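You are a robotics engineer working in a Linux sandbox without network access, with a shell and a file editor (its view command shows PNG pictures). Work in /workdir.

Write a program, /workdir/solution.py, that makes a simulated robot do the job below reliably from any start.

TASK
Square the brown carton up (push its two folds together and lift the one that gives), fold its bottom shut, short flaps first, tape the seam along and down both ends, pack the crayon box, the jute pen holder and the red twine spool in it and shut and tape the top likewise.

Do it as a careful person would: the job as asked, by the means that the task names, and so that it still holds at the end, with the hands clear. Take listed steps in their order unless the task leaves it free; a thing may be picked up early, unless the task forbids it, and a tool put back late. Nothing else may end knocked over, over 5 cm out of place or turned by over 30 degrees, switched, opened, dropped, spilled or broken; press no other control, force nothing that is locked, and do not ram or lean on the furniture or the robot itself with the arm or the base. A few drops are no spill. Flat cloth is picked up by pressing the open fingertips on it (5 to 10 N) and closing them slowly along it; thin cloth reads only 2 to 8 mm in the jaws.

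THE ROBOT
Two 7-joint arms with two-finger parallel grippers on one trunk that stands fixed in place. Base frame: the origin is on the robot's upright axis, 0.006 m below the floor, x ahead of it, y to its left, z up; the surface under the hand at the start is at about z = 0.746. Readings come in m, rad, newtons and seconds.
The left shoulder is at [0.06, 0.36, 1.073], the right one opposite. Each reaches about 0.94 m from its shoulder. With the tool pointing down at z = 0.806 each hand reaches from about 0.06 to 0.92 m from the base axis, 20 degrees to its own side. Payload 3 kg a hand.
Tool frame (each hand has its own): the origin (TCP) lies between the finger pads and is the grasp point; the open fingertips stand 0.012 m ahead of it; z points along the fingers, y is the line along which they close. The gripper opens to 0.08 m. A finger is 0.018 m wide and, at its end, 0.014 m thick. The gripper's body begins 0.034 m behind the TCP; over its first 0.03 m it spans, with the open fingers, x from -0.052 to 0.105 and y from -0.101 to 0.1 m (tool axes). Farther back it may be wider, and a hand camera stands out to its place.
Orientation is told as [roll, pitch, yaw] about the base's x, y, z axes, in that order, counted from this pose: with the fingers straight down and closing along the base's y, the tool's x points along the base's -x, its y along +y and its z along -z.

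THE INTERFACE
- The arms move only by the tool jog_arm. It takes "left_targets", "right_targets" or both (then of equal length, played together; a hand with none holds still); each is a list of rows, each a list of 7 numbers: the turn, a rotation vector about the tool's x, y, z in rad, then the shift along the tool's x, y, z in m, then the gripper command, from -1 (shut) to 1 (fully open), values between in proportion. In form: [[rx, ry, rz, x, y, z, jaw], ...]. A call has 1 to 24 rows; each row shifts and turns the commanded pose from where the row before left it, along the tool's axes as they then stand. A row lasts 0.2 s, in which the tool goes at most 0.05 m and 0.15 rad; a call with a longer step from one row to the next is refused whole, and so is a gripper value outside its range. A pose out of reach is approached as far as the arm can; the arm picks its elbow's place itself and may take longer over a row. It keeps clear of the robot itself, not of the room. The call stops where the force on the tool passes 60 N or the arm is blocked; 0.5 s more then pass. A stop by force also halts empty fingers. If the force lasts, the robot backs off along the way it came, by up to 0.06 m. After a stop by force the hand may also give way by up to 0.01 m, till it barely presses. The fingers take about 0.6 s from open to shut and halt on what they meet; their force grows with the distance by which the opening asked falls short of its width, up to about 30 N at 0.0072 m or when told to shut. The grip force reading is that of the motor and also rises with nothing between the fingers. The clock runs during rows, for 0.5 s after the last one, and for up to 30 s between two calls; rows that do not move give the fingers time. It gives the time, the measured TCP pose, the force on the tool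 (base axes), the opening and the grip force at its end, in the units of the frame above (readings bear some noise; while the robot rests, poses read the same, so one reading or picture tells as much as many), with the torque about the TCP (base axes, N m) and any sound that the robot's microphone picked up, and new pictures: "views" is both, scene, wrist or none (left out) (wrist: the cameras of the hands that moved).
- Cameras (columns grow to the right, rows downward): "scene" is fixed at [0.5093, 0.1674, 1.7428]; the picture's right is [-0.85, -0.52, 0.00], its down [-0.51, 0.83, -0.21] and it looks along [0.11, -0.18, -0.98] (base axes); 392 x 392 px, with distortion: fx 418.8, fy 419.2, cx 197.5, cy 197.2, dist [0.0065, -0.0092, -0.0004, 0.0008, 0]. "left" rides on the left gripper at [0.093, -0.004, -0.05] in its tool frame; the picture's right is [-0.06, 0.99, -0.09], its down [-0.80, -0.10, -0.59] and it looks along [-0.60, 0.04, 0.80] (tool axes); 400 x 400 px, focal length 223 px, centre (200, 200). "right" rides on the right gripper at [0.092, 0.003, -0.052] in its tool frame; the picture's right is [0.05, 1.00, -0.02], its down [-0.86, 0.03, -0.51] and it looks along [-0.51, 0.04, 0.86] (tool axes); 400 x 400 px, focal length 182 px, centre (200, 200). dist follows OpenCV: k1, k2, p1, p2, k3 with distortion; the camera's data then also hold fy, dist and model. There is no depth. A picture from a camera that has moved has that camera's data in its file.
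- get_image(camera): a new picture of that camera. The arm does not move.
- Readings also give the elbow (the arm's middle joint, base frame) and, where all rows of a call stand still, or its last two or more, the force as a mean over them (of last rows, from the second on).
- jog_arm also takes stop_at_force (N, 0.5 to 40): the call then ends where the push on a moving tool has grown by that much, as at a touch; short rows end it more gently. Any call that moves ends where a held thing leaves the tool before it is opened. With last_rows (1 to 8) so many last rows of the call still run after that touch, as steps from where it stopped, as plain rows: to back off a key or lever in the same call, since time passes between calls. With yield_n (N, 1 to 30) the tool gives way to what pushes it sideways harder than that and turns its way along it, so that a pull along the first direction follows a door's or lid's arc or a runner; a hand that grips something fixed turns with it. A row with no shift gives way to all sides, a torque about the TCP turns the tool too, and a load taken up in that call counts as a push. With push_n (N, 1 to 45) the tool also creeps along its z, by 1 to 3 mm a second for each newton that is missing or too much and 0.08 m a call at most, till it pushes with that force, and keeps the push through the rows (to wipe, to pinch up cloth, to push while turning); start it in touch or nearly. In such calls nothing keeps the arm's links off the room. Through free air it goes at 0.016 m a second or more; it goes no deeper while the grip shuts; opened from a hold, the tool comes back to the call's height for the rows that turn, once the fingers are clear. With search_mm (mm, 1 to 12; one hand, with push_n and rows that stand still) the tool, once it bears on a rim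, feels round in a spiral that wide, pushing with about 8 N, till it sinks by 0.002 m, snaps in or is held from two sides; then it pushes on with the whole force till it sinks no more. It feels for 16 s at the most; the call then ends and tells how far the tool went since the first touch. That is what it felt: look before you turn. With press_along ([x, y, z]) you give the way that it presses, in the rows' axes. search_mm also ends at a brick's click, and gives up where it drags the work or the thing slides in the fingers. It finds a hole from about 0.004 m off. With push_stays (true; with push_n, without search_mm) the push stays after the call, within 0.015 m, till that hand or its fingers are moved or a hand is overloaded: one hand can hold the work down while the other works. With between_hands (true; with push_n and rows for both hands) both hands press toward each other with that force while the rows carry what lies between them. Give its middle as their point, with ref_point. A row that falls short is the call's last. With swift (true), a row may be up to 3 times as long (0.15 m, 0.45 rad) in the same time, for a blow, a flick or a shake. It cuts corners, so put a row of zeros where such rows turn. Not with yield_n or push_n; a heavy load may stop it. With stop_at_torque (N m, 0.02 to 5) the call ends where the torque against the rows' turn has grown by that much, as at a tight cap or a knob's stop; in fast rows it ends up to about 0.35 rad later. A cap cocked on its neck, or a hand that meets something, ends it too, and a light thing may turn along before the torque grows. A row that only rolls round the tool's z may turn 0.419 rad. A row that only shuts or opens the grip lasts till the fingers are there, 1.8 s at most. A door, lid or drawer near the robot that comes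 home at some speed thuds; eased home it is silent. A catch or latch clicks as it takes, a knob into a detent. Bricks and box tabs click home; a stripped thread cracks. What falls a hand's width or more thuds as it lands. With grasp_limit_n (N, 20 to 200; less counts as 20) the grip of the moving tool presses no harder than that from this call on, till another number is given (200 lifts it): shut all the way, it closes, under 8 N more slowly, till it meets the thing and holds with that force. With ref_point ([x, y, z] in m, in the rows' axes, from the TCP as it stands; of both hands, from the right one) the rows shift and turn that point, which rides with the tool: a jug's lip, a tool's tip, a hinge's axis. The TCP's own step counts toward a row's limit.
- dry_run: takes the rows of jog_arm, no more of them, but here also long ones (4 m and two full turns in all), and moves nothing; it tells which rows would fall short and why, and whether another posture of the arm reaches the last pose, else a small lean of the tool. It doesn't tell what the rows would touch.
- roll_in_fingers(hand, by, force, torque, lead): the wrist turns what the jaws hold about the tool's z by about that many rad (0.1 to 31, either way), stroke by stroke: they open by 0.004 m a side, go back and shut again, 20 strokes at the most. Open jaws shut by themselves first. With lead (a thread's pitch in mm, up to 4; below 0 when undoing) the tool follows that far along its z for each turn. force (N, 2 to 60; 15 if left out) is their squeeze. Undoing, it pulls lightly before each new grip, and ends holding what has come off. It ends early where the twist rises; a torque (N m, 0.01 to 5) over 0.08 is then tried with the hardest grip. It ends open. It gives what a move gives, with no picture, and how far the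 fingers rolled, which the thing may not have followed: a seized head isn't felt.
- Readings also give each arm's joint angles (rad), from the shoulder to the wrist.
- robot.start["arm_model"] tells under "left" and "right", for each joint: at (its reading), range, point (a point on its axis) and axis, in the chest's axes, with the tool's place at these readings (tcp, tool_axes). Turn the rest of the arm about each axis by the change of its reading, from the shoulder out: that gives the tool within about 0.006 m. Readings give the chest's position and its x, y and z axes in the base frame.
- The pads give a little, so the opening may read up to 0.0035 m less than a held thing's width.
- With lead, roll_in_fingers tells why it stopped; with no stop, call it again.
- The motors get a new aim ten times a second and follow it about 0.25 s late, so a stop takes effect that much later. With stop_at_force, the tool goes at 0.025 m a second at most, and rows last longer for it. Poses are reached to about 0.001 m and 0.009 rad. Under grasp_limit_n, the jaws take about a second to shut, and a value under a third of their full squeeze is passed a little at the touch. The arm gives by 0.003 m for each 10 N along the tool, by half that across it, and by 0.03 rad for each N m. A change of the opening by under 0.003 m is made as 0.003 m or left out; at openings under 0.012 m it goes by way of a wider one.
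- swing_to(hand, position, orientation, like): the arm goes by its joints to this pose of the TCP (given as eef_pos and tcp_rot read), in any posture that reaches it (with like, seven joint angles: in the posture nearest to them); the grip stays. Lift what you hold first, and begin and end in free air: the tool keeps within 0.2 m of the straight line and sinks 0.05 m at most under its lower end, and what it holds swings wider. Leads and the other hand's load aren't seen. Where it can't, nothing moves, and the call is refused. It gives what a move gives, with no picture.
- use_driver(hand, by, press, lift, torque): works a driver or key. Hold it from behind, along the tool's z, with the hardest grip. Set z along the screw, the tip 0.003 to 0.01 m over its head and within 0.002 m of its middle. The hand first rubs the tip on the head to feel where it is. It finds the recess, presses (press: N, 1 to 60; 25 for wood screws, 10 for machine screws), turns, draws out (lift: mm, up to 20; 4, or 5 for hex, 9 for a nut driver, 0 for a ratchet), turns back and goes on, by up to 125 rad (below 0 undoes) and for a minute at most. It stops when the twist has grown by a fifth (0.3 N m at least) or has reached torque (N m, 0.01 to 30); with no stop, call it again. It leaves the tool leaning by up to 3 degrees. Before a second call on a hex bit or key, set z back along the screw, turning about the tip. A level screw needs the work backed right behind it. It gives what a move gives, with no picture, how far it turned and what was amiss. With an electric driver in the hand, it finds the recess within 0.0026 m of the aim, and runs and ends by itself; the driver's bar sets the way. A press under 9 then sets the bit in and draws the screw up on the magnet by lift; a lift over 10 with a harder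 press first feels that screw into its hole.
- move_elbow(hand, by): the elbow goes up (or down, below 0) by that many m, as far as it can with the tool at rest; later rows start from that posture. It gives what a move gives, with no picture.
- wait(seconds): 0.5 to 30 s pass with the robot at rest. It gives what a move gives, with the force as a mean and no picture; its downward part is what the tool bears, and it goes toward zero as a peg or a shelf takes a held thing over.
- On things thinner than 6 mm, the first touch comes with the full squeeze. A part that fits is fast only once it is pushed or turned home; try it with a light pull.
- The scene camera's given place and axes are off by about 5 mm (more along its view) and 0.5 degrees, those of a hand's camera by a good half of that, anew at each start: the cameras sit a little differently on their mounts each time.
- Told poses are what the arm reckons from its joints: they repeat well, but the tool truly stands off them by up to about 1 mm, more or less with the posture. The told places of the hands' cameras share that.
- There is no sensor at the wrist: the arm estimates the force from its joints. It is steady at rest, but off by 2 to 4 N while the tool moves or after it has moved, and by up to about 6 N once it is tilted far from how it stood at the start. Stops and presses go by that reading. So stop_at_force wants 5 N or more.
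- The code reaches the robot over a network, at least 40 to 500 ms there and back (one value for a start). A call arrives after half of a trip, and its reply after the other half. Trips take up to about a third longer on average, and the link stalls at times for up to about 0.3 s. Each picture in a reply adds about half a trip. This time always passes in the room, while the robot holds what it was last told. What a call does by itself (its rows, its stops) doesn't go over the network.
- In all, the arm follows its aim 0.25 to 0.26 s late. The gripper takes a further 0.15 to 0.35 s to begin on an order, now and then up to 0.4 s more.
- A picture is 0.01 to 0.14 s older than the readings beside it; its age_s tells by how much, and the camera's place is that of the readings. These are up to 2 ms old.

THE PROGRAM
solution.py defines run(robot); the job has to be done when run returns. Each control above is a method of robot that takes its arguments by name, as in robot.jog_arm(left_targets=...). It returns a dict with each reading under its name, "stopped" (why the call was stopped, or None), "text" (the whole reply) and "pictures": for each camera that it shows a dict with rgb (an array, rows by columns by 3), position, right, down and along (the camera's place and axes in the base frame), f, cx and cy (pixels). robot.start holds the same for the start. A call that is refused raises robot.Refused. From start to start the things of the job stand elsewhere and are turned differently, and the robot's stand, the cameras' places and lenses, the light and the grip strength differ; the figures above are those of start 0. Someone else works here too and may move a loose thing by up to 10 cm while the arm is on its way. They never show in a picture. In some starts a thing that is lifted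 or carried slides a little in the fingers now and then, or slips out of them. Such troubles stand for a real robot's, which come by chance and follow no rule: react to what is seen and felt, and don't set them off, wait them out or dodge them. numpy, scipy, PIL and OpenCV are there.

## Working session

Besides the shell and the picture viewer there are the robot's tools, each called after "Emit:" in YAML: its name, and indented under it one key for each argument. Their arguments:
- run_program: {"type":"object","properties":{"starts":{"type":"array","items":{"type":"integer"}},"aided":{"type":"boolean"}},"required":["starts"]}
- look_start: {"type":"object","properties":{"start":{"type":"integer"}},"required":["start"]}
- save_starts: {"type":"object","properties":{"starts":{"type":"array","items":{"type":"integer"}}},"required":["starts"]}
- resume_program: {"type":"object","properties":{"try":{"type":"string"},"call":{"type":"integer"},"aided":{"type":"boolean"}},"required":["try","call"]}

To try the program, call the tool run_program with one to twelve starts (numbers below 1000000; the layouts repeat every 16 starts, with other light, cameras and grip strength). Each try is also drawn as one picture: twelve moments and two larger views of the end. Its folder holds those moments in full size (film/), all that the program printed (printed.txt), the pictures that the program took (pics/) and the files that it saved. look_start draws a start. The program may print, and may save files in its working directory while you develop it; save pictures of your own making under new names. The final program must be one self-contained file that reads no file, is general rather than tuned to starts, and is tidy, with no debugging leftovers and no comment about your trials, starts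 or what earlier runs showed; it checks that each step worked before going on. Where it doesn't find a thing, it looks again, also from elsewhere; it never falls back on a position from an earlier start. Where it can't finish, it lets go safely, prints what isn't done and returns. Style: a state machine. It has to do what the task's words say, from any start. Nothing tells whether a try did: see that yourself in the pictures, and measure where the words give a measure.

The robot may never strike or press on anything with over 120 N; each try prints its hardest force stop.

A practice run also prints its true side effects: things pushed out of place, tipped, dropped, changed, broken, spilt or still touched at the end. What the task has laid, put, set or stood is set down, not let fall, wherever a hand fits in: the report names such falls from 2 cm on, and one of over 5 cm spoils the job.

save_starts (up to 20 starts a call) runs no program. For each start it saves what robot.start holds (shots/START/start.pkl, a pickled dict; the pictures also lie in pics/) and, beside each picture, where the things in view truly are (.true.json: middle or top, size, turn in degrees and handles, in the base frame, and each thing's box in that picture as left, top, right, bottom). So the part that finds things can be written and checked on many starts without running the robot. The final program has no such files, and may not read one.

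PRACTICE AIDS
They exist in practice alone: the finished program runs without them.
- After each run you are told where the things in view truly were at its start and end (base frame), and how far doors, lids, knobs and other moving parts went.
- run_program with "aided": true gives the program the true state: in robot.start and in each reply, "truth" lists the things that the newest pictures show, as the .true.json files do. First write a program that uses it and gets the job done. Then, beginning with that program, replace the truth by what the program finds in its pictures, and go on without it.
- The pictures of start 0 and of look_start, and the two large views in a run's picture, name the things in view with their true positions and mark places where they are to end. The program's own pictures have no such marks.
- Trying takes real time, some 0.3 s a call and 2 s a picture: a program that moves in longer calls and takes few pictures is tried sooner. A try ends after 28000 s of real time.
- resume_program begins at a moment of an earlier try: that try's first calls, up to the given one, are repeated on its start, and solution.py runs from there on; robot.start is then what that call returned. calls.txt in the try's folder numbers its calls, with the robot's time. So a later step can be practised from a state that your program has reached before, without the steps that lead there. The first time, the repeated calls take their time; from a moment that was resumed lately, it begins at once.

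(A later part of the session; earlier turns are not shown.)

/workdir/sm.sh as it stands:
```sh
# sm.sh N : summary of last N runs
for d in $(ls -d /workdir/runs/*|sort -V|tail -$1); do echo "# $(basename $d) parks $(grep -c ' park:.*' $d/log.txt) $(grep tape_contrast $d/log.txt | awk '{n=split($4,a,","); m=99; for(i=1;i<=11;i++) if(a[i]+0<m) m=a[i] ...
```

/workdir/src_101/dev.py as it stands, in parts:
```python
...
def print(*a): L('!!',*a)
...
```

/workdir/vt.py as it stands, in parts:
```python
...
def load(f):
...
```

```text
truly, at the end (base frame, m): brown carton middle [0.607, 0.049, 0.799], turned -10.0 degrees; brown carton left top flap middle [0.525, -0.013, 0.847], turned to 91.5 degrees (shut 90.0, open 0.0); brown carton front top flap middle [0.6, 0.012, 0.852], turned to 90.4 degrees (shut 90.0, open 0.0); brown carton back top flap middle [0.593, -0.066, 0.852], turned to 90.3 degrees (shut 90.0, open 0.0); brown carton left wall middle [0.487, -0.008, 0.799], turned to 87.4 degrees (shut 90.0, open 0.0); brown carton back wall middle [0.587, -0.103, 0.799], turned to 92.6 degrees (shut 90.0, open 0.0); brown carton right top flap middle [0.669, -0.041, 0.847], turned to 92.1 degrees (shut 90.0, open 0.0); brown carton right wall middle [0.707, -0.046, 0.799], turned to 87.4 degrees (shut 90.0, open 0.0)
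truly, parts that move: brown carton back bottom flap turns from 90 (shut) to 0 (open) degrees: 0 at the start, -1 to 90.3 on the way, 90 at the end; brown carton front bottom flap turns from 90 (shut) to 0 (open) degrees: 0 at the start, -1.1 to 90.3 on the way, 90 at the end; brown carton left bottom flap turns from 90 (shut) to 0 (open) degrees: 0 at the start, 0 to 165.5 on the way, 89.7 at the end; brown carton right bottom flap turns from 90 (shut) to 0 (open) degrees: -0 at the start, -0 to 171.6 on the way, 89.7 at the end; brown carton back wall turns from 90 (shut) to 0 (open) degrees: 178 at the start, 77.1 to 178 on the way, 92.6 at the end; brown carton left wall turns from 90 (shut) to 0 (open) degrees: 2 at the start, 2 to 102.9 on the way, 87.4 at the end; brown carton right wall turns from 90 (shut) to 0 (open) degrees: 2 at the start, 2 to 102.9 on the way, 87.4 at the end; brown carton back top flap turns from 90 (shut) to 0 (open) degrees: 0 at the start, -97.1 to 90.4 on the way, 90.3 at the end

start 110: the program ran to its end; ended at 830 s after 419 calls; force stops 0; side effects: none; picture: runs/103_start110/film.png
truly, at the start (base frame, m): brown carton middle [0.571, 0.155, 0.741], turned -36.0 degrees; crayon box middle [0.637, 0.43, 0.751], turned 94.0 degrees; brown carton inside top [0.543, 0.117, 0.818], turned -36.0 degrees; jute pen holder middle [0.413, 0.312, 0.776], turned -19.0 degrees; red twine spool middle [0.508, 0.422, 0.761], turned -61.0 degrees; brown carton left bottom flap middle [0.491, 0.105, 0.747], turned to 0.0 degrees (shut 90.0, open 0.0); brown carton front bottom flap middle [0.517, 0.081, 0.741], turned to 0.0 degrees (shut 90.0, open 0.0); brown carton left wall middle [0.542, 0.175, 0.747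], turned to 2.0 degrees (shut 90.0, open 0.0); brown carton left top flap middle [0.594, 0.246, 0.747], turned to 0.0 degrees (shut 90.0, open 0.0); brown carton back bottom flap middle [0.638, -0.008, 0.75], turned to 0.0 degrees (shut 90.0, open 0.0); brown carton front top flap middle [0.625, 0.228, 0.741], turned to 0.0 degrees (shut 90.0, open 0.0); brown carton right bottom flap middle [0.668, -0.025, 0.744], turned to -0.0 degrees (shut 90.0, open 0.0); red tape gun middle [0.578, -0.313, 0.768], turned 56.0 degrees; brown carton back wall middle [0.692, 0.066, 0.75], turned to 178.0 degrees (shut 90.0, open 0.0)
truly, at the end (base frame, m): brown carton middle [0.519, 0.089, 0.794], turned -2.0 degrees; brown carton left top flap middle [0.446, 0.016, 0.843], turned to 90.8 degrees (shut 90.0, open 0.0); brown carton front top flap middle [0.518, 0.051, 0.847], turned to 90.4 degrees (shut 90.0, open 0.0); brown carton back top flap middle [0.522, -0.027, 0.847], turned to 90.3 degrees (shut 90.0, open 0.0); brown carton left wall middle [0.408, 0.015, 0.794], turned to 87.4 degrees (shut 90.0, open 0.0); brown carton back wall middle [0.521, -0.065, 0.794], turned to 92.6 degrees (shut 90.0, open 0.0); red tape gun middle [0.579, -0.314, 0.768], turned 58.0 degrees
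truly, parts that move: brown carton left bottom flap turns from 90 (shut) to 0 (open) degrees: 0 at the start, 0 to 169.4 on the way, 89.7 at the end; brown carton front bottom flap turns from 90 (shut) to 0 (open) degrees: 0 at the start, 0 to 90.4 on the way, 90 at the end; brown carton left wall turns from 90 (shut) to 0 (open) degrees: 2 at the start, 2 to 96.3 on the way, 87.4 at the end; brown carton left top flap turns from 90 (shut) to 0 (open) degrees: 0 at the start, 0 to 172 on the way, 90.8 at the end; brown carton back bottom flap turns from 90 (shut) to 0 (open) degrees: 0 at the start, -0.1 to 90.3 on the way, 90 at the end; brown carton front top flap turns from 90 (shut) to 0 (open) degrees: 0 at the start, -98.1 to 90.4 on the way, 90.4 at the end; brown carton right bottom flap turns from 90 (shut) to 0 (open) degrees: -0 at the start, -0 to 171.5 on the way, 89.7 at the end; brown carton back wall turns from 90 (shut) to 0 (open) degrees: 178 at the start, 83.7 to 178 on the way, 92.6 at the end

start 111: the program ran to its end; ended at 932 s after 472 calls; force stops 0; side effects: none; picture: runs/103_start111/film.png
truly, at the start (base frame, m): brown carton middle [0.633, 0.046, 0.734], turned -106.0 degrees; crayon box middle [0.828, 0.285, 0.743], turned 17.0 degrees; brown carton inside top [0.588, 0.058, 0.811], turned -106.0 degrees; jute pen holder middle [0.645, 0.431, 0.768], turned -83.0 degrees; red twine spool middle [0.587, 0.243, 0.754], turned 166.0 degrees; brown carton back wall middle [0.593, -0.099, 0.743], turned to 178.0 degrees (shut 90.0, open 0.0); brown carton back top flap middle [0.68, -0.124, 0.743], turned to 0.0 degrees (shut 90.0, open 0.0); brown carton right top flap middle [0.667, -0.156, 0.737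], turned to -0.0 degrees (shut 90.0, open 0.0); brown carton right wall middle [0.583, -0.133, 0.737], turned to 2.0 degrees (shut 90.0, open 0.0); brown carton back bottom flap middle [0.505, -0.074, 0.743], turned to 0.0 degrees (shut 90.0, open 0.0); brown carton right bottom flap middle [0.499, -0.109, 0.737], turned to -0.0 degrees (shut 90.0, open 0.0); red tape gun middle [0.704, -0.288, 0.761], turned 13.0 degrees; brown carton front top flap middle [0.721, 0.021, 0.734], turned to 0.0 degrees (shut 90.0, open 0.0); brown carton left top flap middle [0.727, 0.056, 0.741], turned to 0.0 degrees (shut 90.0, open 0.0); brown carton left wall middle [0.643, 0.079, 0.741], turned to 2.0 degrees (shut 90.0, open 0.0); brown carton front bottom flap middle [0.545, 0.07, 0.734], turned to 0.0 degrees (shut 90.0, open 0.0)
truly, at the end (base frame, m): brown carton middle [0.604, 0.061, 0.787], turned -10.0 degrees; red tape gun middle [0.708, -0.287, 0.761], turned 14.0 degrees; brown carton back wall middle [0.584, -0.091, 0.787], turned to 92.5 degrees (shut 90.0, open 0.0); brown carton back top flap middle [0.591, -0.053, 0.84], turned to 90.3 degrees (shut 90.0, open 0.0); brown carton right top flap middle [0.666, -0.029, 0.836], turned to 91.2 degrees (shut 90.0, open 0.0); brown carton right wall middle [0.704, -0.034, 0.787], turned to 87.5 degrees (shut 90.0, open 0.0); brown carton front top flap middle [0.597, 0.024, 0.84], turned to 90.4 degrees (shut 90.0, open 0.0); brown carton left top flap middle [0.522, -0.001, 0.836], turned to 90.4 degrees (shut 90.0, open 0.0); brown carton left wall middle [0.484, 0.004, 0.787], turned to 87.5 degrees (shut 90.0, open 0.0)
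truly, parts that move: brown carton back wall turns from 90 (shut) to 0 (open) degrees: 178 at the start, 84.1 to 178 on the way, 92.5 at the end; brown carton back top flap turns from 90 (shut) to 0 (open) degrees: 0 at the start, -96.9 to 90.4 on the way, 90.3 at the end; brown carton right top flap turns from 90 (shut) to 0 (open) degrees: -0 at the start, -0 to 172 on the way, 91.2 at the end; brown carton right wall turns from 90 (shut) to 0 (open) degrees: 2 at the start, 2 to 95.9 on the way, 87.5 at the end; brown carton back bottom flap turns from 90 (shut) to 0 (open) degrees: 0 at the start, 0 to 90.3 on the way, 90 at the end; brown carton right bottom flap turns from 90 (shut) to 0 (open) degrees: -0 at the start, -0 to 170.9 on the way, 89.7 at the end; brown carton front top flap turns from 90 (shut) to 0 (open) degrees: 0 at the start, -97.1 to 90.4 on the way, 90.4 at the end; brown carton left top flap turns from 90 (shut) to 0 (open) degrees: 0 at the start, 0 to 170 on the way, 90.4 at the end

start 112: the program ran to its end; ended at 1105 s after 562 calls; force stops 0; side effects: none; picture: runs/103_start112/film.png
truly, at the start (base frame, m): brown carton middle [0.586, -0.062, 0.749], turned -90.0 degrees; crayon box middle [0.729, 0.243, 0.759], turned 90.0 degrees; brown carton inside top [0.539, -0.062, 0.826], turned -90.0 degrees; jute pen holder middle [0.517, 0.197, 0.781], turned 66.0 degrees; red twine spool middle [0.627, 0.295, 0.768], turned -64.0 degrees; brown carton back top flap middle [0.679, -0.211, 0.757], turned to 0.0 degrees (shut 90.0, open 0.0); brown carton back wall middle [0.587, -0.212, 0.757], turned to 178.0 degrees (shut 90.0, open 0.0); brown carton back bottom flap middle [0.496, -0.212,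 0.757], turned to 0.2 degrees (shut 90.0, open 0.0); red tape gun middle [0.582, -0.392, 0.775], turned -57.0 degrees; brown carton front top flap middle [0.678, -0.061, 0.749], turned to 0.0 degrees (shut 90.0, open 0.0); brown carton left top flap middle [0.673, -0.026, 0.755], turned to 0.0 degrees (shut 90.0, open 0.0); brown carton left wall middle [0.586, -0.027, 0.755], turned to 2.0 degrees (shut 90.0, open 0.0); brown carton front bottom flap middle [0.495, -0.062, 0.749], turned to 0.0 degrees (shut 90.0, open 0.0); brown carton left bottom flap middle [0.499, -0.027, 0.755], turned to 0.0 degrees (shut 90.0, open 0.0); carton leaflet middle [0.947, -0.091, 0.879], turned -113.0 degrees
truly, at the end (base frame, m): brown carton middle [0.553, 0.082, 0.801], turned -4.0 degrees; red tape gun middle [0.583, -0.393, 0.775], turned -56.0 degrees; brown carton back wall middle [0.548, -0.072, 0.801], turned to 92.6 degrees (shut 90.0, open 0.0); brown carton back top flap middle [0.551, -0.034, 0.854], turned to 90.3 degrees (shut 90.0, open 0.0); brown carton left top flap middle [0.477, 0.011, 0.85], turned to 91.6 degrees (shut 90.0, open 0.0); brown carton front top flap middle [0.55, 0.043, 0.854], turned to 90.4 degrees (shut 90.0, open 0.0); brown carton left wall middle [0.439, 0.012, 0.801], turned to 87.4 degrees (shut 90.0, open 0.0); brown carton right top flap middle [0.624, -0.002, 0.85], turned to 90.4 degrees (shut 90.0, open 0.0); brown carton right wall middle [0.662, -0.003, 0.801], turned to 87.4 degrees (shut 90.0, open 0.0)
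truly, parts that move: brown carton back top flap turns from 90 (shut) to 0 (open) degrees: 0 at the start, -96.8 to 90.4 on the way, 90.3 at the end; brown carton back wall turns from 90 (shut) to 0 (open) degrees: 178 at the start, 88.1 to 178 on the way, 92.6 at the end; brown carton back bottom flap turns from 90 (shut) to 0 (open) degrees: 0.2 at the start, -0.4 to 90.4 on the way, 90 at the end; brown carton front top flap turns from 90 (shut) to 0 (open) degrees: 0 at the start, -97.2 to 90.4 on the way, 90.4 at the end; brown carton left top flap turns from 90 (shut) to 0 (open) degrees: 0 at the start, 0 to 172 on the way, 91.6 at the end; brown carton left wall turns from 90 (shut) to 0 (open) degrees: 2 at the start, 2 to 91.9 on the way, 87.4 at the end; brown carton front bottom flap turns from 90 (shut) to 0 (open) degrees: 0 at the start, -0.4 to 90.3 on the way, 90 at the end; brown carton left bottom flap turns from 90 (shut) to 0 (open) degrees: 0 at the start, 0 to 167.7 on the way, 89.7 at the end

start 113: the program ran to its end; ended at 774 s after 404 calls; force stops 0; side effects: none; picture: runs/103_start113/film.png
truly, at the start (base frame, m): crayon box middle [0.757, 0.284, 0.76], turned -97.0 degrees; brown carton inside top [0.567, 0.013, 0.825], turned -86.0 degrees; jute pen holder middle [0.503, 0.285, 0.783], turned 88.0 degrees; red twine spool middle [0.667, 0.366, 0.768], turned -141.0 degrees; brown carton back bottom flap middle [0.534, -0.14, 0.758], turned to 0.0 degrees (shut 90.0, open 0.0); brown carton front bottom flap middle [0.523, 0.01, 0.749], turned to 0.0 degrees (shut 90.0, open 0.0); brown carton left bottom flap middle [0.524, 0.045, 0.755], turned to 0.0 degrees (shut 90.0, open 0.0); brown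 carton right bottom flap middle [0.54, -0.174, 0.751], turned to -0.0 degrees (shut 90.0, open 0.0); brown carton back wall middle [0.625, -0.133, 0.758], turned to 178.0 degrees (shut 90.0, open 0.0); brown carton left wall middle [0.611, 0.051, 0.755], turned to 2.0 degrees (shut 90.0, open 0.0); brown carton right wall middle [0.627, -0.168, 0.751], turned to 2.0 degrees (shut 90.0, open 0.0); brown carton back top flap middle [0.716, -0.127, 0.758], turned to 0.0 degrees (shut 90.0, open 0.0); brown carton front top flap middle [0.705, 0.023, 0.749], turned to 0.0 degrees (shut 90.0, open 0.0); brown carton left top flap middle [0.699, 0.058, 0.755], turned to 0.0 degrees (shut 90.0, open 0.0); brown carton right top flap middle [0.714, -0.162, 0.751], turned to -0.0 degrees (shut 90.0, open 0.0); red tape gun middle [0.602, -0.341, 0.776], turned -38.0 degrees
truly, at the end (base frame, m): brown carton middle [0.55, 0.07, 0.802], turned -4.0 degrees; brown carton left top flap middle [0.475, 0.0, 0.851], turned to 90.3 degrees (shut 90.0, open 0.0); brown carton front top flap middle [0.548, 0.032, 0.855], turned to 90.3 degrees (shut 90.0, open 0.0); brown carton back top flap middle [0.549, -0.045, 0.855], turned to 90.3 degrees (shut 90.0, open 0.0); brown carton left wall middle [0.437, 0.0, 0.802], turned to 87.5 degrees (shut 90.0, open 0.0); brown carton back wall middle [0.547, -0.084, 0.802], turned to 92.5 degrees (shut 90.0, open 0.0); brown carton right top flap middle [0.622, -0.013, 0.851], turned to 90.4 degrees (shut 90.0, open 0.0); brown carton right wall middle [0.66, -0.014, 0.802], turned to 87.5 degrees (shut 90.0, open 0.0); red tape gun middle [0.605, -0.344, 0.776], turned -38.0 degrees
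truly, parts that move: brown carton back bottom flap turns from 90 (shut) to 0 (open) degrees: 0 at the start, 0 to 90.4 on the way, 90 at the end; brown carton front bottom flap turns from 90 (shut) to 0 (open) degrees: 0 at the start, 0 to 90.3 on the way, 90 at the end; brown carton left bottom flap turns from 90 (shut) to 0 (open) degrees: 0 at the start, 0 to 167.4 on the way, 89.7 at the end; brown carton right bottom flap turns from 90 (shut) to 0 (open) degrees: -0 at the start, -0 to 172 on the way, 89.7 at the end; brown carton back wall turns from 90 (shut) to 0 (open) degrees: 178 at the start, 85.9 to 178 on the way, 92.5 at the end; brown carton left wall turns from 90 (shut) to 0 (open) degrees: 2 at the start, 2 to 94.1 on the way, 87.5 at the end; brown carton right wall turns from 90 (shut) to 0 (open) degrees: 2 at the start, 2 to 94.1 on the way, 87.5 at the end; brown carton back top flap turns from 90 (shut) to 0 (open) degrees: 0 at the start, -97.3 to 90.3 on the way, 90.3 at the end

start 114: the program ran to its end; ended at 773 s after 420 calls; force stops 0; side effects: none; picture: runs/103_start114/film.png
truly, at the start (base frame, m): brown carton middle [0.585, -0.027, 0.739], turned -109.0 degrees; crayon box middle [0.727, 0.206, 0.749], turned -14.0 degrees; brown carton inside top [0.54, -0.012, 0.815], turned -109.0 degrees; jute pen holder middle [0.499, 0.183, 0.771], turned -106.0 degrees; red twine spool middle [0.597, 0.231, 0.759], turned -38.0 degrees; brown carton back wall middle [0.536, -0.169, 0.748], turned to 178.0 degrees (shut 90.0, open 0.0); brown carton back top flap middle [0.623, -0.198, 0.748], turned to 0.0 degrees (shut 90.0, open 0.0); brown carton right top flap middle [0.608, -0.23, 0.741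], turned to -0.0 degrees (shut 90.0, open 0.0); brown carton right wall middle [0.525, -0.202, 0.741], turned to 2.0 degrees (shut 90.0, open 0.0); brown carton back bottom flap middle [0.45, -0.14, 0.748], turned to 0.0 degrees (shut 90.0, open 0.0); brown carton front top flap middle [0.671, -0.057, 0.739], turned to 0.0 degrees (shut 90.0, open 0.0); brown carton right bottom flap middle [0.442, -0.174, 0.741], turned to -0.0 degrees (shut 90.0, open 0.0); brown carton left top flap middle [0.679, -0.022, 0.745], turned to 0.0 degrees (shut 90.0, open 0.0); brown carton left wall middle [0.596, 0.006, 0.745], turned to 2.0 degrees (shut 90.0, open 0.0); brown carton front bottom flap middle [0.498, 0.002, 0.739], turned to 0.0 degrees (shut 90.0, open 0.0); brown carton left bottom flap middle [0.513, 0.034, 0.745], turned to 0.0 degrees (shut 90.0, open 0.0)
truly, at the end (base frame, m): brown carton middle [0.553, 0.082, 0.792], turned -4.0 degrees; brown carton left top flap middle [0.478, 0.011, 0.841], turned to 90.2 degrees (shut 90.0, open 0.0); brown carton front top flap middle [0.551, 0.043, 0.845], turned to 90.3 degrees (shut 90.0, open 0.0); brown carton back top flap middle [0.552, -0.034, 0.845], turned to 90.3 degrees (shut 90.0, open 0.0); brown carton left wall middle [0.44, 0.012, 0.792], turned to 87.5 degrees (shut 90.0, open 0.0); brown carton back wall middle [0.55, -0.072, 0.792], turned to 92.5 degrees (shut 90.0, open 0.0); brown carton right top flap middle [0.625, -0.002, 0.841], turned to 90.8 degrees (shut 90.0, open 0.0); brown carton right wall middle [0.663, -0.003, 0.792], turned to 87.5 degrees (shut 90.0, open 0.0); red tape gun middle [0.556, -0.421, 0.766], turned -11.0 degrees
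truly, parts that move: brown carton back wall turns from 90 (shut) to 0 (open) degrees: 178 at the start, 86.6 to 178 on the way, 92.5 at the end; brown carton back top flap turns from 90 (shut) to 0 (open) degrees: 0 at the start, -97.2 to 90.3 on the way, 90.3 at the end; brown carton right top flap turns from 90 (shut) to 0 (open) degrees: -0 at the start, -0 to 172 on the way, 90.8 at the end; brown carton right wall turns from 90 (shut) to 0 (open) degrees: 2 at the start, 2 to 93.4 on the way, 87.5 at the end; brown carton back bottom flap turns from 90 (shut) to 0 (open) degrees: 0 at the start, 0 to 90.4 on the way, 90 at the end; brown carton front top flap turns from 90 (shut) to 0 (open) degrees: 0 at the start, -97.5 to 90.3 on the way, 90.3 at the end; brown carton right bottom flap turns from 90 (shut) to 0 (open) degrees: -0 at the start, -0 to 172 on the way, 89.7 at the end; brown carton left top flap turns from 90 (shut) to 0 (open) degrees: 0 at the start, 0 to 170.7 on the way, 90.2 at the end

start 115: the program ran to its end; ended at 724 s after 389 calls; force stops 0; side effects: none; picture: runs/103_start115/film.png
truly, at the start (base frame, m): brown carton middle [0.631, 0.188, 0.739], turned -56.0 degrees; crayon box middle [0.754, 0.366, 0.748], turned -105.0 degrees; brown carton inside top [0.592, 0.161, 0.815], turned -56.0 degrees; jute pen holder middle [0.522, 0.391, 0.77], turned -63.0 degrees; red twine spool middle [0.594, 0.473, 0.758], turned 173.0 degrees; brown carton left wall middle [0.611, 0.217, 0.745], turned to 2.0 degrees (shut 90.0, open 0.0); brown carton left top flap middle [0.683, 0.266, 0.745], turned to 0.0 degrees (shut 90.0, open 0.0); brown carton left bottom flap middle [0.539, 0.167, 0.745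], turned to 0.0 degrees (shut 90.0, open 0.0); brown carton front top flap middle [0.706, 0.239, 0.739], turned to 0.0 degrees (shut 90.0, open 0.0); brown carton back bottom flap middle [0.64, 0.012, 0.748], turned to 0.0 degrees (shut 90.0, open 0.0); brown carton front bottom flap middle [0.555, 0.136, 0.739], turned to 0.0 degrees (shut 90.0, open 0.0); brown carton right bottom flap middle [0.663, -0.014, 0.741], turned to -0.0 degrees (shut 90.0, open 0.0)
truly, at the end (base frame, m): brown carton middle [0.59, 0.085, 0.792], turned -8.0 degrees; brown carton left top flap middle [0.51, 0.021, 0.841], turned to 90.1 degrees (shut 90.0, open 0.0); brown carton front top flap middle [0.585, 0.047, 0.845], turned to 90.3 degrees (shut 90.0, open 0.0); brown carton back top flap middle [0.58, -0.03, 0.845], turned to 90.3 degrees (shut 90.0, open 0.0); brown carton left wall middle [0.472, 0.024, 0.792], turned to 87.5 degrees (shut 90.0, open 0.0); brown carton back wall middle [0.575, -0.068, 0.792], turned to 92.5 degrees (shut 90.0, open 0.0); brown carton right top flap middle [0.655, -0.003, 0.841], turned to 90.2 degrees (shut 90.0, open 0.0); brown carton right wall middle [0.693, -0.007, 0.792], turned to 87.5 degrees (shut 90.0, open 0.0)
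truly, parts that move: brown carton left wall turns from 90 (shut) to 0 (open) degrees: 2 at the start, 2 to 94.5 on the way, 87.5 at the end; brown carton left top flap turns from 90 (shut) to 0 (open) degrees: 0 at the start, 0 to 170.9 on the way, 90.1 at the end; brown carton left bottom flap turns from 90 (shut) to 0 (open) degrees: 0 at the start, 0 to 169.1 on the way, 89.7 at the end; brown carton front top flap turns from 90 (shut) to 0 (open) degrees: 0 at the start, -97.4 to 90.3 on the way, 90.3 at the end; brown carton back bottom flap turns from 90 (shut) to 0 (open) degrees: 0 at the start, -2.4 to 90.4 on the way, 90 at the end; brown carton front bottom flap turns from 90 (shut) to 0 (open) degrees: 0 at the start, -2.7 to 90.3 on the way, 90 at the end; brown carton right bottom flap turns from 90 (shut) to 0 (open) degrees: -0 at the start, -0 to 172 on the way, 89.7 at the end; brown carton back wall turns from 90 (shut) to 0 (open) degrees: 178 at the start, 85.5 to 178 on the way, 92.5 at the end

start 116: the program ran to its end; ended at 818 s after 421 calls; force stops 0; side effects: none; picture: runs/103_start116/film.png
truly, at the start (base frame, m): brown carton middle [0.601, 0.001, 0.732], turned -69.0 degrees; crayon box middle [0.729, 0.299, 0.743], turned 104.0 degrees; brown carton inside top [0.557, -0.016, 0.809], turned -69.0 degrees; jute pen holder middle [0.537, 0.234, 0.764], turned -150.0 degrees; red twine spool middle [0.622, 0.339, 0.753], turned 15.0 degrees; brown carton back bottom flap middle [0.57, -0.172, 0.741], turned to 0.0 degrees (shut 90.0, open 0.0); brown carton back wall middle [0.655, -0.139, 0.741], turned to 178.0 degrees (shut 90.0, open 0.0); brown carton back top flap middle [0.74, -0.106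, 0.741], turned to 0.0 degrees (shut 90.0, open 0.0); brown carton front bottom flap middle [0.516, -0.032, 0.732], turned to 0.0 degrees (shut 90.0, open 0.0); red tape gun middle [0.677, -0.371, 0.76], turned 35.0 degrees; brown carton left bottom flap middle [0.507, 0.002, 0.739], turned to 0.0 degrees (shut 90.0, open 0.0); brown carton left wall middle [0.589, 0.033, 0.739], turned to 2.0 degrees (shut 90.0, open 0.0); brown carton front top flap middle [0.686, 0.034, 0.732], turned to 0.0 degrees (shut 90.0, open 0.0); brown carton left top flap middle [0.67, 0.065, 0.739], turned to 0.0 degrees (shut 90.0, open 0.0)
truly, at the end (base frame, m): brown carton middle [0.595, 0.066, 0.785], turned -8.0 degrees; brown carton left top flap middle [0.514, 0.002, 0.835], turned to 90.3 degrees (shut 90.0, open 0.0); brown carton front top flap middle [0.589, 0.028, 0.838], turned to 90.4 degrees (shut 90.0, open 0.0); brown carton back top flap middle [0.585, -0.049, 0.838], turned to 90.3 degrees (shut 90.0, open 0.0); brown carton left wall middle [0.476, 0.005, 0.785], turned to 87.4 degrees (shut 90.0, open 0.0); brown carton back wall middle [0.579, -0.087, 0.785], turned to 92.6 degrees (shut 90.0, open 0.0); brown carton right top flap middle [0.66, -0.023, 0.834], turned to 91.6 degrees (shut 90.0, open 0.0); brown carton right wall middle [0.698, -0.027, 0.785], turned to 87.4 degrees (shut 90.0, open 0.0)
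truly, parts that move: brown carton back bottom flap turns from 90 (shut) to 0 (open) degrees: 0 at the start, -0.3 to 90.4 on the way, 90 at the end; brown carton back wall turns from 90 (shut) to 0 (open) degrees: 178 at the start, 84.9 to 178 on the way, 92.6 at the end; brown carton back top flap turns from 90 (shut) to 0 (open) degrees: 0 at the start, -97.3 to 90.3 on the way, 90.3 at the end; brown carton front bottom flap turns from 90 (shut) to 0 (open) degrees: 0 at the start, -0.4 to 90.3 on the way, 90 at the end; brown carton left bottom flap turns from 90 (shut) to 0 (open) degrees: 0 at the start, 0 to 171 on the way, 89.7 at the end; brown carton left wall turns from 90 (shut) to 0 (open) degrees: 2 at the start, 2 to 95.1 on the way, 87.4 at the end; brown carton front top flap turns from 90 (shut) to 0 (open) degrees: 0 at the start, -97.5 to 90.4 on the way, 90.4 at the end; brown carton left top flap turns from 90 (shut) to 0 (open) degrees: 0 at the start, 0 to 169.5 on the way, 90.3 at the end

start 168: the program ran to its end; ended at 885 s after 455 calls; force stops 0; side effects: none; picture: runs/103_start168/film.png
truly, at the start (base frame, m): crayon box middle [0.751, -0.341, 0.742], turned -10.0 degrees; brown carton inside top [0.458, -0.413, 0.81], turned -132.0 degrees; jute pen holder middle [0.569, -0.279, 0.765], turned 153.0 degrees; red twine spool middle [0.693, -0.146, 0.753], turned 11.0 degrees; brown carton back wall middle [0.392, -0.556, 0.742], turned to 178.0 degrees (shut 90.0, open 0.0); brown carton right wall middle [0.368, -0.582, 0.735], turned to 2.0 degrees (shut 90.0, open 0.0); brown carton back top flap middle [0.46, -0.617, 0.742], turned to 0.0 degrees (shut 90.0, open 0.0); brown carton back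 bottom flap middle [0.324, -0.494, 0.742], turned to 0.0 degrees (shut 90.0, open 0.0); brown carton right top flap middle [0.433, -0.64, 0.735], turned to -0.0 degrees (shut 90.0, open 0.0); brown carton right bottom flap middle [0.304, -0.523, 0.735], turned to -0.0 degrees (shut 90.0, open 0.0); brown carton left wall middle [0.516, -0.419, 0.739], turned to 2.0 degrees (shut 90.0, open 0.0); brown carton front top flap middle [0.56, -0.506, 0.733], turned to 0.0 degrees (shut 90.0, open 0.0); brown carton front bottom flap middle [0.425, -0.383, 0.733], turned to 0.0 degrees (shut 90.0, open 0.0); brown carton left top flap middle [0.581, -0.477, 0.739], turned to 0.0 degrees (shut 90.0, open 0.0); brown carton left bottom flap middle [0.451, -0.36, 0.739], turned to 0.0 degrees (shut 90.0, open 0.0); red tape gun middle [0.284, -0.792, 0.76], turned -38.0 degrees
truly, at the end (base frame, m): brown carton middle [0.552, -0.184, 0.786], turned 2.0 degrees; brown carton left top flap middle [0.484, -0.261, 0.835], turned to 90.4 degrees (shut 90.0, open 0.0); brown carton front top flap middle [0.553, -0.222, 0.839], turned to 90.3 degrees (shut 90.0, open 0.0); brown carton back top flap middle [0.562, -0.299, 0.839], turned to 90.3 degrees (shut 90.0, open 0.0); brown carton left wall middle [0.445, -0.264, 0.786], turned to 87.4 degrees (shut 90.0, open 0.0); brown carton back wall middle [0.563, -0.337, 0.786], turned to 92.6 degrees (shut 90.0, open 0.0)
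truly, parts that move: brown carton back wall turns from 90 (shut) to 0 (open) degrees: 178 at the start, 85.6 to 178 on the way, 92.6 at the end; brown carton right wall turns from 90 (shut) to 0 (open) degrees: 2 at the start, 2 to 94.4 on the way, 87.4 at the end; brown carton back top flap turns from 90 (shut) to 0 (open) degrees: 0 at the start, -96.7 to 90.4 on the way, 90.3 at the end; brown carton back bottom flap turns from 90 (shut) to 0 (open) degrees: 0 at the start, -0.1 to 90.3 on the way, 90 at the end; brown carton right top flap turns from 90 (shut) to 0 (open) degrees: -0 at the start, -0.1 to 172 on the way, 90.7 at the end; brown carton right bottom flap turns from 90 (shut) to 0 (open) degrees: -0 at the start, -0 to 172 on the way, 89.7 at the end; brown carton left wall turns from 90 (shut) to 0 (open) degrees: 2 at the start, 2 to 94.4 on the way, 87.4 at the end; brown carton front top flap turns from 90 (shut) to 0 (open) degrees: 0 at the start, -95.6 to 90.3 on the way, 90.3 at the end
```

```bash
cd /workdir && cp -r src src_103 && bash sm.sh 12
```

```text
# 103_start106 parks 1 [209: 42 46,40 29,28][429: 41 40,40 26,25] snaps 2
    84 !! fold_short: the short flaps do not stay level
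    429 !! Done.
# 103_start107 parks 2 [188: 35 42,39 25,21][484: 31 37,38 22,21] snaps 2
    396 !! tape: stopped in row 16 (right hand): the held thing left the tool
    444 !! retrieve: the tape gun is not where it was seen
    467 !! retrieve: the tape gun is not where it was seen
    500 !! retrieve: the tape gun is not where it was seen
    523 !! retrieve: the tape gun is not where it was seen
    546 !! retrieve: the tape gun is not where it was seen
    569 !! retrieve: the tape gun is not where it was seen
    571 !! Not done: putting the tape gun back
# 103_start108 parks 2 [186: 37 46,40 29,27][412: 34 35,33 27,27] snaps 2
    412 !! Done.
# 103_start109 parks 2 [182: 40 43,42 30,27][402: 36 41,40 26,24] snaps 2
    402 !! Done.
# 103_start110 parks 1 [170: 44 45,45 32,31][419: 43 43,41 27,26] snaps 2
    261 !! pack: stopped in row 4 (left hand): the held thing left the tool
    419 !! Done.
# 103_start111 parks 3 [188: 33 42,33 30,29][457: 32 32,32 25,22] snaps 2
    279 !! pack: stopped in row 4 (left hand): the held thing left the tool
    427 !! tape: stopped in row 6 (right hand): the held thing left the tool
    472 !! Done.
# 103_start112 parks 6 [227: 37 38,36 33,31][547: 36 41,37 26,26] snaps 2
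    129 !! fold_short: the short flaps do not stay level
    297 !! pack: stopped in row 9 (left hand): the held thing left the tool
    425 !! tape: stopped in row 6 (right hand): the held thing left the tool
    503 !! tape: stopped in row 11 (right hand): the held thing left the tool
    562 !! Done.
# 103_start113 parks 2 [185: 34 48,50 26,26][404: 31 38,35 25,22] snaps 2
    404 !! Done.
# 103_start114 parks 3 [201: 37 43,42 27,30][420: 37 39,38 21,22] snaps 2
    420 !! Done.
# 103_start115 parks 1 [168: 35 40,42 31,28][389: 35 39,40 23,24] snaps 2
    389 !! Done.
# 103_start116 parks 3 [199: 30 35,32 28,28][421: 29 37,36 24,24] snaps 2
    421 !! Done.
# 103_start168 parks 3 [211: 30 33,33 31,31][455: 28 33,34 26,27] snaps 2
    455 !! Done.
```

```bash
cd /workdir && bash lg.sh 103_start107 392 470 150; ls runs/103_start107/p4* | tr '\n' ' '; sed -n 37,107p src/g_job.py
```

```text
 392 lay_leg | r 298,8,909 F=-6,0,-8 g=22 T=0.94 rip 
 393 lay_strip | r 370,5,968 e=-2,1,-1 r=2 F=-5,-1,-9 g=22 T=1.25 snap 
 394 lay_strip | r 342,6,968 F=2,1,-10 g=22 T=0.20 
 395 leave_seam | l 507,238,969 F=0,0,-1 g=60 
 396 tape | r 591,-281,1099 e=-108,35,51 r=142 F=2,0,-4 g=0 thud row 16 (right hand): the held thing left the tool; the comma 
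!! tape: stopped in row 16 (right hand): the held thing left the tool; the commanded pose is now the measured one
 397 let_go | l 507,238,968 F=0,0,-1 g=60 
 398 let_go | r 591,-281,1099 F=2,0,-4 g=0 
== 398 recover t=895 
 > 403 fitted 0.36 along 568,-6,739/-3.2 (90, 90, 90, 90) skew -3 moved 2,0
== 403 retrieve t=903 
 404 make_way | l 350,271,1080 F=0,0,0 g=80 
 405 look_down | r 601,-284,1049 F=-1,0,-2 g=80 
 407 look_down | r 601,-284,1049 F=0,0,0 g=80 
 > 408 find tape gun 0.18 775,-272,739/-175.3
 > 408 find tape gun 0.13 746,-300,739/-160.8
 > 408 find tape gun 0.40 671,-276,739/102.2
 > 408 find tape gun 0.16 756,-318,739/-68.4
 > 408 find tape gun 0.25 701,-327,739/-77.8
 > 408 hunt Toppled 671,-276,739/102.2
 409 make_way | l 350,270,1080 F=0,-1,0 g=80 
 412 approach | r 695,-300,1046 F=3,-1,0 g=80 
 414 approach | r 695,-298,955 F=2,-1,-1 g=80 
 > 415 find tape gun 0.50 681,-274,739/102.2
 > 415 find tape gun 0.50 681,-274,739/102.2
 > 415 polish 681,-274,739/102.5 []
 416 approach | r 705,-296,876 F=3,-2,-1 g=80 
 > 417 find tape gun 0.42 678,-274,739/102.5
 > 417 find tape gun 0.42 678,-274,739/102.5
 > 417 polish 678,-274,739/102.4 []
 418 take | r 703,-296,826 F=3,-2,0 g=80 
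 419 take | r 702,-296,826 F=3,-3,-1 g=54 
 420 set_right | r 703,-297,925 F=3,0,-4 g=54 
 421 unwind | r 702,-296,925 F=3,-2,-4 g=54 
 423 set_right | r 734,-309,944 F=2,0,-7 g=54 
 424 set_right | r 734,-310,944 F=2,-1,-7 g=54 
 425 put | r 734,-309,845 F=2,0,-5 g=54 
 426 put | r 734,-309,822 F=2,1,-6 g=54 
 427 put | r 734,-309,822 F=1,-1,-4 g=67 
 428 put | r 734,-349,1063 F=1,0,-2 g=68 
== 428 retrieve t=955 
 429 make_way | l 350,270,1080 F=0,1,1 g=80 
 430 look_down | r 661,-279,1051 F=-1,0,1 g=80 
 432 look_down | r 661,-279,1050 F=0,0,0 g=80 
 > 433 find tape gun 0.23 561,-344,739/-170.2
 > 433 find tape gun 0.17 561,-349,739/-162.2
 > 433 find tape gun 0.47 735,-330,739/-76.9
 > 433 find tape gun 0.18 725,-274,739/101.2
 > 433 find tape gun 0.30 716,-273,739/104.1
 > 433 hunt Toppled 735,-330,739/-76.9
 434 make_way | l 350,270,1080 F=1,1,1 g=80 
 437 approach | r 711,-306,1048 F=-1,0,0 g=80 
 439 approach | r 710,-307,956 F=-1,0,-2 g=80 
 > 440 find tape gun 0.32 734,-330,739/-75.9
 > 440 find tape gun 0.32 734,-330,739/-75.9
 > 440 polish 735,-331,739/-75.7 []
 441 approach | r 710,-309,877 F=0,-1,0 g=80 
 > 442 find tape gun 0.27 741,-327,739/-76.7
 > 442 find tape gun 0.27 741,-327,739/-76.7
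 443 retrace | r 710,-307,956 F=0,2,0 g=80 
 444 retrace | r 710,-306,1047 F=0,0,0 g=80 
!! retrieve: the tape gun is not where it was seen
 445 let_go | l 350,270,1080 F=1,2,1 g=80 
 446 let_go | r 710,-306,1047 F=0,0,0 g=80 
== 446 recover t=984 
 > 451 fitted 0.36 along 567,-6,739/-3.2 (90, 90, 90, 90) skew -3 moved -1,0
== 451 retrieve t=990 
 452 make_way | l 350,270,1080 F=1,0,-1 g=80 
 453 look_down | r 726,-334,1050 F=1,0,0 g=80 
 455 look_down | r 725,-334,1049 F=1,-1,-1 g=80 
 > 456 find tape gun 0.25 561,-351,739/-163.1
 > 456 find tape gun 0.18 565,-350,739/-162.7
 > 456 find tape gun 0.52 736,-331,739/-77.3
 > 456 find tape gun 0.17 728,-274,739/102.2
 > 456 find tape gun 0.37 717,-275,739/102.7
 > 456 hunt Toppled 736,-331,739/-77.3
 457 make_way | l 350,270,1080 F=0,0,0 g=80 
 460 approach | r 711,-307,1046 F=-1,1,-1 g=80 
 462 approach | r 711,-308,957 F=0,0,0 g=80 
 > 463 find tape gun 0.30 732,-331,739/-76.4
 > 463 find tape gun 0.30 732,-331,739/-76.4
 > 463 polish 733,-331,739/-76.1 []
 464 approach | r 708,-309,877 F=-1,0,-1 g=80 
 > 465 find tape gun 0.27 741,-327,739/-76.1
 > 465 find tape gun 0.27 741,-327,739/-76.1
 466 retrace | r 710,-309,956 F=0,1,0 g=80 
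 467 retrace | r 711,-307,1045 F=0,0,-1 g=80 
!! retrieve: the tape gun is not where it was seen
 468 let_go | l 350,270,1080 F=0,0,0 g=80 
 469 let_go | r 711,-307,1047 F=0,0,-1 g=80 
== 469 recover t=1020 
runs/103_start107/p402.pkl runs/103_start107/p403.pkl runs/103_start107/p406.pkl runs/103_start107/p408.pkl runs/103_start107/p415.pkl runs/103_start107/p417.pkl runs/103_start107/p431.pkl runs/103_start107/p433.pkl runs/103_start107/p440.pkl runs/103_start107/p442.pkl runs/103_start107/p450.pkl runs/103_start107/p451.pkl runs/103_start107/p454.pkl runs/103_start107/p456.pkl runs/103_start107/p463.pkl runs/103_start107/p465.pkl runs/103_start107/p473.pkl runs/103_start107/p474.pkl runs/103_start107/p478.pkl runs/103_start107/p479.pkl runs/103_start107/p483.pkl runs/103_start107/p484.pkl runs/103_start107/p487.pkl runs/103_start107/p489.pkl runs/103_start107/p496.pkl runs/103_start107/p498.pkl     def see_flat(self):
        room = self.room
        views = self.rest(Place(room.flat.point, room.flat.yaw / 2), 0.3)
        score, place = search(views, FLAT, room.flat, square_grid(0.13, 0.13, 0.012), 0.012, 45, 5)[0]
        if score < 0.25:
            raise Setback("the flat carton is not where it was")
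        shift, room.flat = place.distance(room.flat), place
        return shift

    def see_carton(self, views=None, **expected):
        carton = replace(self.carton, **expected)
        for bearings in ((130, -130), (90, -90), (160, -50)):
            score, seen = carton.fitted(views or self.rest(carton.place, 0.34 if carton.upright else 0.4, bearings))
            if score > 0.26:
                self.carton = seen
                return seen
            views = None
        raise Setback("the carton does not stand as it should")

    def see_thing(self, thing, span=0.13):
        """Looks for a thing near where it was, from where its hand is, and tells whether it is there."""
        views = [self.hands.view(thing.hand)]
        shifts = square_grid(span, span, 0.008)
        near = thing.find(views, thing.place, square_grid(0.016, 0.016, 0.008), 0.008)
        far = thing.find(views, thing.place, shifts[self.room.clearance(thing.place.world(shifts), thing) > 0.015], 0.008)
        score, place = far if far[0] > near[0] + 0.08 * (near[0] > thing.sure) else near
        if score > thing.sure:
            place, thing.sizes = polish(views, thing.shape, place, type(thing).sizes, thing.slack)
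            thing.place = Place(place.point, place.yaw if thing.period else thing.place.yaw)
        return score > thing.sure

    def seek(self, forms, views, near=None, beside=None):
        """The score, place and form of the best match on the table, near a place or else where beside(spots) > 0."""
        room, step = self.room, 0.024 if forms[0] is self.room.gun else 0.012
        bodies = [room.leaflet.world(LEAFLET[:, :3]), *(thing.hull() for thing in room.others(forms[0]))]
        for view, body in product(views, bodies + ([self.carton.hull()] if self.carton else [])):
            view.hide(body)
        middle = near or room.table.moved(0.28)
        shifts = square_grid(0.17, 0.17, step) if near else square_grid(0.29, TABLE_HALF, step)
        free = room.clearance(middle.world(shifts), forms[0]) > 0.015
        if beside:
            free &= beside(middle.world(shifts)) > 0
        return max(((*form.find(views, middle, shifts[free], step), form) for form in forms), key=lambda found: found[0])

    def look_down(self, place):
        """Two views of a place from the nearer hand, turned two ways."""
        hand = self.room.nearer_hand(place.point)
        self.make_way(hand)
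        for camera in (HANDS[hand] * Y, -X):
            self.hands.one(hand, Frame(self.room.lookout(hand, place.point), tool_axes(-Z, camera), OPEN))
            yield self.hands.view(hand)

    def hunt(self, thing):
        """Looks for a thing where it was last and then all over the table, and gives it as it lies, if it is found."""
        forms, tried = [thing, *thing.tumbles()], []
        place = Place((*thing.place.point[:2], self.room.table.point[2]))
        for _ in range(4):
            if tried:
                self.stand_back()
                views = [View(self.hands.picture("scene")), *map(self.hands.view, HANDS)]
                place = self.seek(forms, views, beside=lambda spots: np.linalg.norm(spots[:, None] - tried, axis=2).min(1) - 0.06)[1]
            tried.append(place.point)
            score, place, form = self.seek(forms, list(self.look_down(place)), near=place)
            self.hands.trail.clear()
            if score > form.sure:
                thing.place = form.place = place
                return form
        return None

    # Getting ready
```

```bash
cd /workdir && python3 pv.py 103_start107 406,408,415,417,431,433,440,442 1 4; python3 - <<'E'
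import pickle
for n in (406,408,415,417,431,433,440,442):
    st,c,p,t,T=pickle.load(open(f'/workdir/runs/103_start107/p{n}.pkl','rb'))
    print(n,st,c,T.get('red tape gun'))
E
cat src/c_shapes.py | sed -n 1,98p
```

```text
406 retrieve right None
408 retrieve right None
415 retrieve right None
417 retrieve right None
431 retrieve right None
433 retrieve right None
440 retrieve right None
442 retrieve right None
TABLE_HALF, SILL = 0.615, 0.035
TABLE = edges([(0.6, -TABLE_HALF, 0), (0, -TABLE_HALF, 0), (0, TABLE_HALF, 0), (0.6, TABLE_HALF, 0)], 0.03)

LEAFLET_HALF, LEAFLET_LEAN, LEAFLET_DEPTH, LEAFLET_TOP = 0.21, 0.152, 0.193, 0.265
LEAFLET = np.vstack([
    edges([(0, -LEAFLET_HALF, 0.002), (0, LEAFLET_HALF, 0.002)], 0.02),
    edges([(0, LEAFLET_HALF, 0.002), (LEAFLET_LEAN, LEAFLET_HALF, LEAFLET_TOP),
           (LEAFLET_LEAN, -LEAFLET_HALF, LEAFLET_TOP), (0, -LEAFLET_HALF, 0.002)], 0.03),
    tinted(edges([(0.035, -0.19, 0.06), (0.035, 0.19, 0.06)], 0.03), busy=1)])

# The flat carton about its middle: the folds lie at either end of y, the slots between the flaps nearer the left one.
FLAT_HALF, FLAT_DEPTH, FOLD_GRIP = 0.185, 0.13, -0.04
FLAT = np.vstack([
    edges([(-0.128, 0.186, 0.004), (-FLAT_DEPTH, 0.036, 0.009), (-FLAT_DEPTH, -0.184, 0.01),
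           (FLAT_DEPTH, -0.184, 0.01), (FLAT_DEPTH, 0.036, 0.009), (0.128, 0.186, 0.004)], 0.02, closed=True),
    *(edges([(side * 0.06, 0.036, 0.009), (side * 0.12, 0.036, 0.009)], 0.012) for side in (-1, 1))])

# The tape gun about a point of its handle: x toward the roller, the roll on the side of y, its plate below.
GUN_GRIP, GUN_HUB, GUN_ROLLER = 0.008, vec(0.077, 0.026, 0.054), vec(0.184, -0.036, 0.054)
GUN_PLATE = edges([(0.185, -0.032, 0), (0.177, -0.044, 0), (0.008, -0.016, 0), (0.005, 0.038, 0), (0.104, 0.039, 0)], 0.015, True)
GUN_HANDLE = np.vstack([
    edges([(0.02, 0.011, 0.036), (-0.109, 0.011, 0.036), (-0.109, -0.011, 0.036), (0.02, -0.011, 0.036)], 0.015),
    tinted(edges([(-0.1, 0, 0.036), (0.015, 0, 0.036)], 0.012), red=1),
    tinted(edges([(-0.01, 0.04, 0.03), (-0.13, 0.04, 0.03), (-0.13, -0.04, 0.03), (0.02, -0.04, 0.03)], 0.04), red=-1)])
GUN = np.vstack([circle(GUN_HUB, 0.037, 18), circle(GUN_HUB, 0.053, 12), circle(GUN_ROLLER, 0.01, 4),
                 tinted(circle(GUN_HUB, 0.025, 8), red=1), GUN_HANDLE])
GUN_FROM_BELOW = np.vstack([
    GUN_PLATE, tinted(oblong(0.02, 0.12, -0.012, 0.022, 0, 0.02), red=-1, busy=-1),
    *(circle((*GUN_HUB[:2], 0.004), radius, 24)[2:11] for radius in (0.037, 0.053)),
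    tinted(circle((*GUN_HUB[:2], 0.004), 0.027, 36)[6:13], red=1),
    posed(GUN_HANDLE[GUN_HANDLE[:, 0] < 0], Frame(-0.01 * Z, np.eye(3)))])


def edgewise_shape(up):
    """The tape gun as seen from that bearing about its roll."""
    rims = np.vstack([circle((*GUN_HUB[:2], z), 0.053, 32) for z in (0.005, GUN_HUB[2])])
    x, y, z = GUN_ROLLER
    return np.vstack([
        GUN_PLATE[::2], rims[(rims[:, :3] - GUN_HUB) @ toward(up) > 0],
        edges([(x - 0.01, y, 0), (x + 0.01, y, 0), (x + 0.01, y, z), (x - 0.01, y, z)], 0.008),
        edges([(0.018, 0, 0.012), (-0.109, 0, 0.012), (-0.109, 0, 0.045), (0.018, 0, 0.045)], 0.012, closed=True),
        tinted(edges([(0.015, 0, 0.018), (-0.1, 0, 0.018), (-0.1, 0, 0.039), (0.015, 0, 0.039)], 0.014), red=1),
        tinted(edges([(-0.03, 0, -0.01), (-0.135, 0, -0.01), (-0.135, 0, 0.068), (-0.03, 0, 0.068)], 0.02), red=-1)])


def spool_shape(radius=0.0245, height=0.043):
    top = vec(0, 0, height)
    return np.vstack([
        circle(top * 0.9, radius, 16), circle(top * 0.1, radius, 8), circle(top, 0.008, 12),
        tinted(circle(top, 0.017, 6), red=1), tinted(circle(top * 0.15, 0.016, 8), red=1),
        tinted(circle(top, 0.003, 6), red=-1), tinted(circle(top, 0.045, 8), red=-1)])


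def holder_shape(radius=0.028, height=0.071):
    top = vec(0, 0, height)
    return np.vstack([
        circle(top, radius - 0.001, 12), circle(top, radius - 0.004, 16), circle(top * 0.03, radius, 8),
        tinted(circle(top, 0.014, 8), red=1), tinted(circle(top, 0.003, 6), red=1),
        tinted(circle(top * 0.05, 0.02, 6), red=-1), tinted(circle(top, radius + 0.007, 8), red=-1)])


def lying_shape(radius, height, red):
    """A spool (red) or a holder (not so) as seen from the side of its x."""
    def outline(margin, spacing):
        y, z = radius + margin, height + margin
        return edges([(0, -y, -margin), (0, y, -margin), (0, y, z), (0, -y, z)], spacing, closed=True)

    rims = np.vstack([circle((0, 0, z), radius, 16) for z in (0, height)])
    return np.vstack([rims[rims[:, 0] > 0.001], *(edges([(0, y, 0), (0, y, height)], 0.006) for y in (-radius, radius)),
                      tinted(outline(-0.012, 0.01), red=1.5 * red - 0.5, busy=1 - red), tinted(outline(0.014, 0.025), -1, -1),
                      tinted(circle((0, 0, height - 0.003), 0.012, 4), red=1)])


def box_shape(half_length=0.05, half_width=0.025, height=0.024):
    def outline(margin, z, spacing):
        return oblong(-half_length - margin, half_length + margin, -half_width - margin, half_width + margin, z, spacing)

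    return np.vstack([outline(0, height, 0.008), outline(0, 0, 0.025),
                      tinted(outline(-0.015, height, 0.012), red=-0.5, busy=1),
                      tinted(outline(0.025, height / 2, 0.03), busy=-1)])


PADS = np.vstack([edges([(0.0082, side * 0.042, 0.0105), (0.0082, side * 0.0495, 0.0105), (0.0082, side * 0.0495, -0.004),
                         (-0.0105, side * 0.0495, -0.004), (-0.0105, side * 0.043, -0.004)], 0.0015) for side in (-1, 1)])


def mount_error(shots):
    """How far a hand's camera sits off its told place (tool axes), from (view, tool) pairs of the open fingertips."""
    view, tool = shots[0]
    sight = tool_axes(tool.local(view.origin), Y)
    best = np.zeros(3)
    for step, count, blur in ((0.001, 9, 1), (0.0002, 5, 0)):
        line = np.arange(-count, count + 1) * step
        shifts = best + np.stack(np.meshgrid(line, line, 2 * line), -1).reshape(-1, 3) @ sight.T
        best = shifts[sum(match([view], PADS, tool, blur, shifts @ tool.axes.T) for view, tool in shots).argmax()]
    return -best
```

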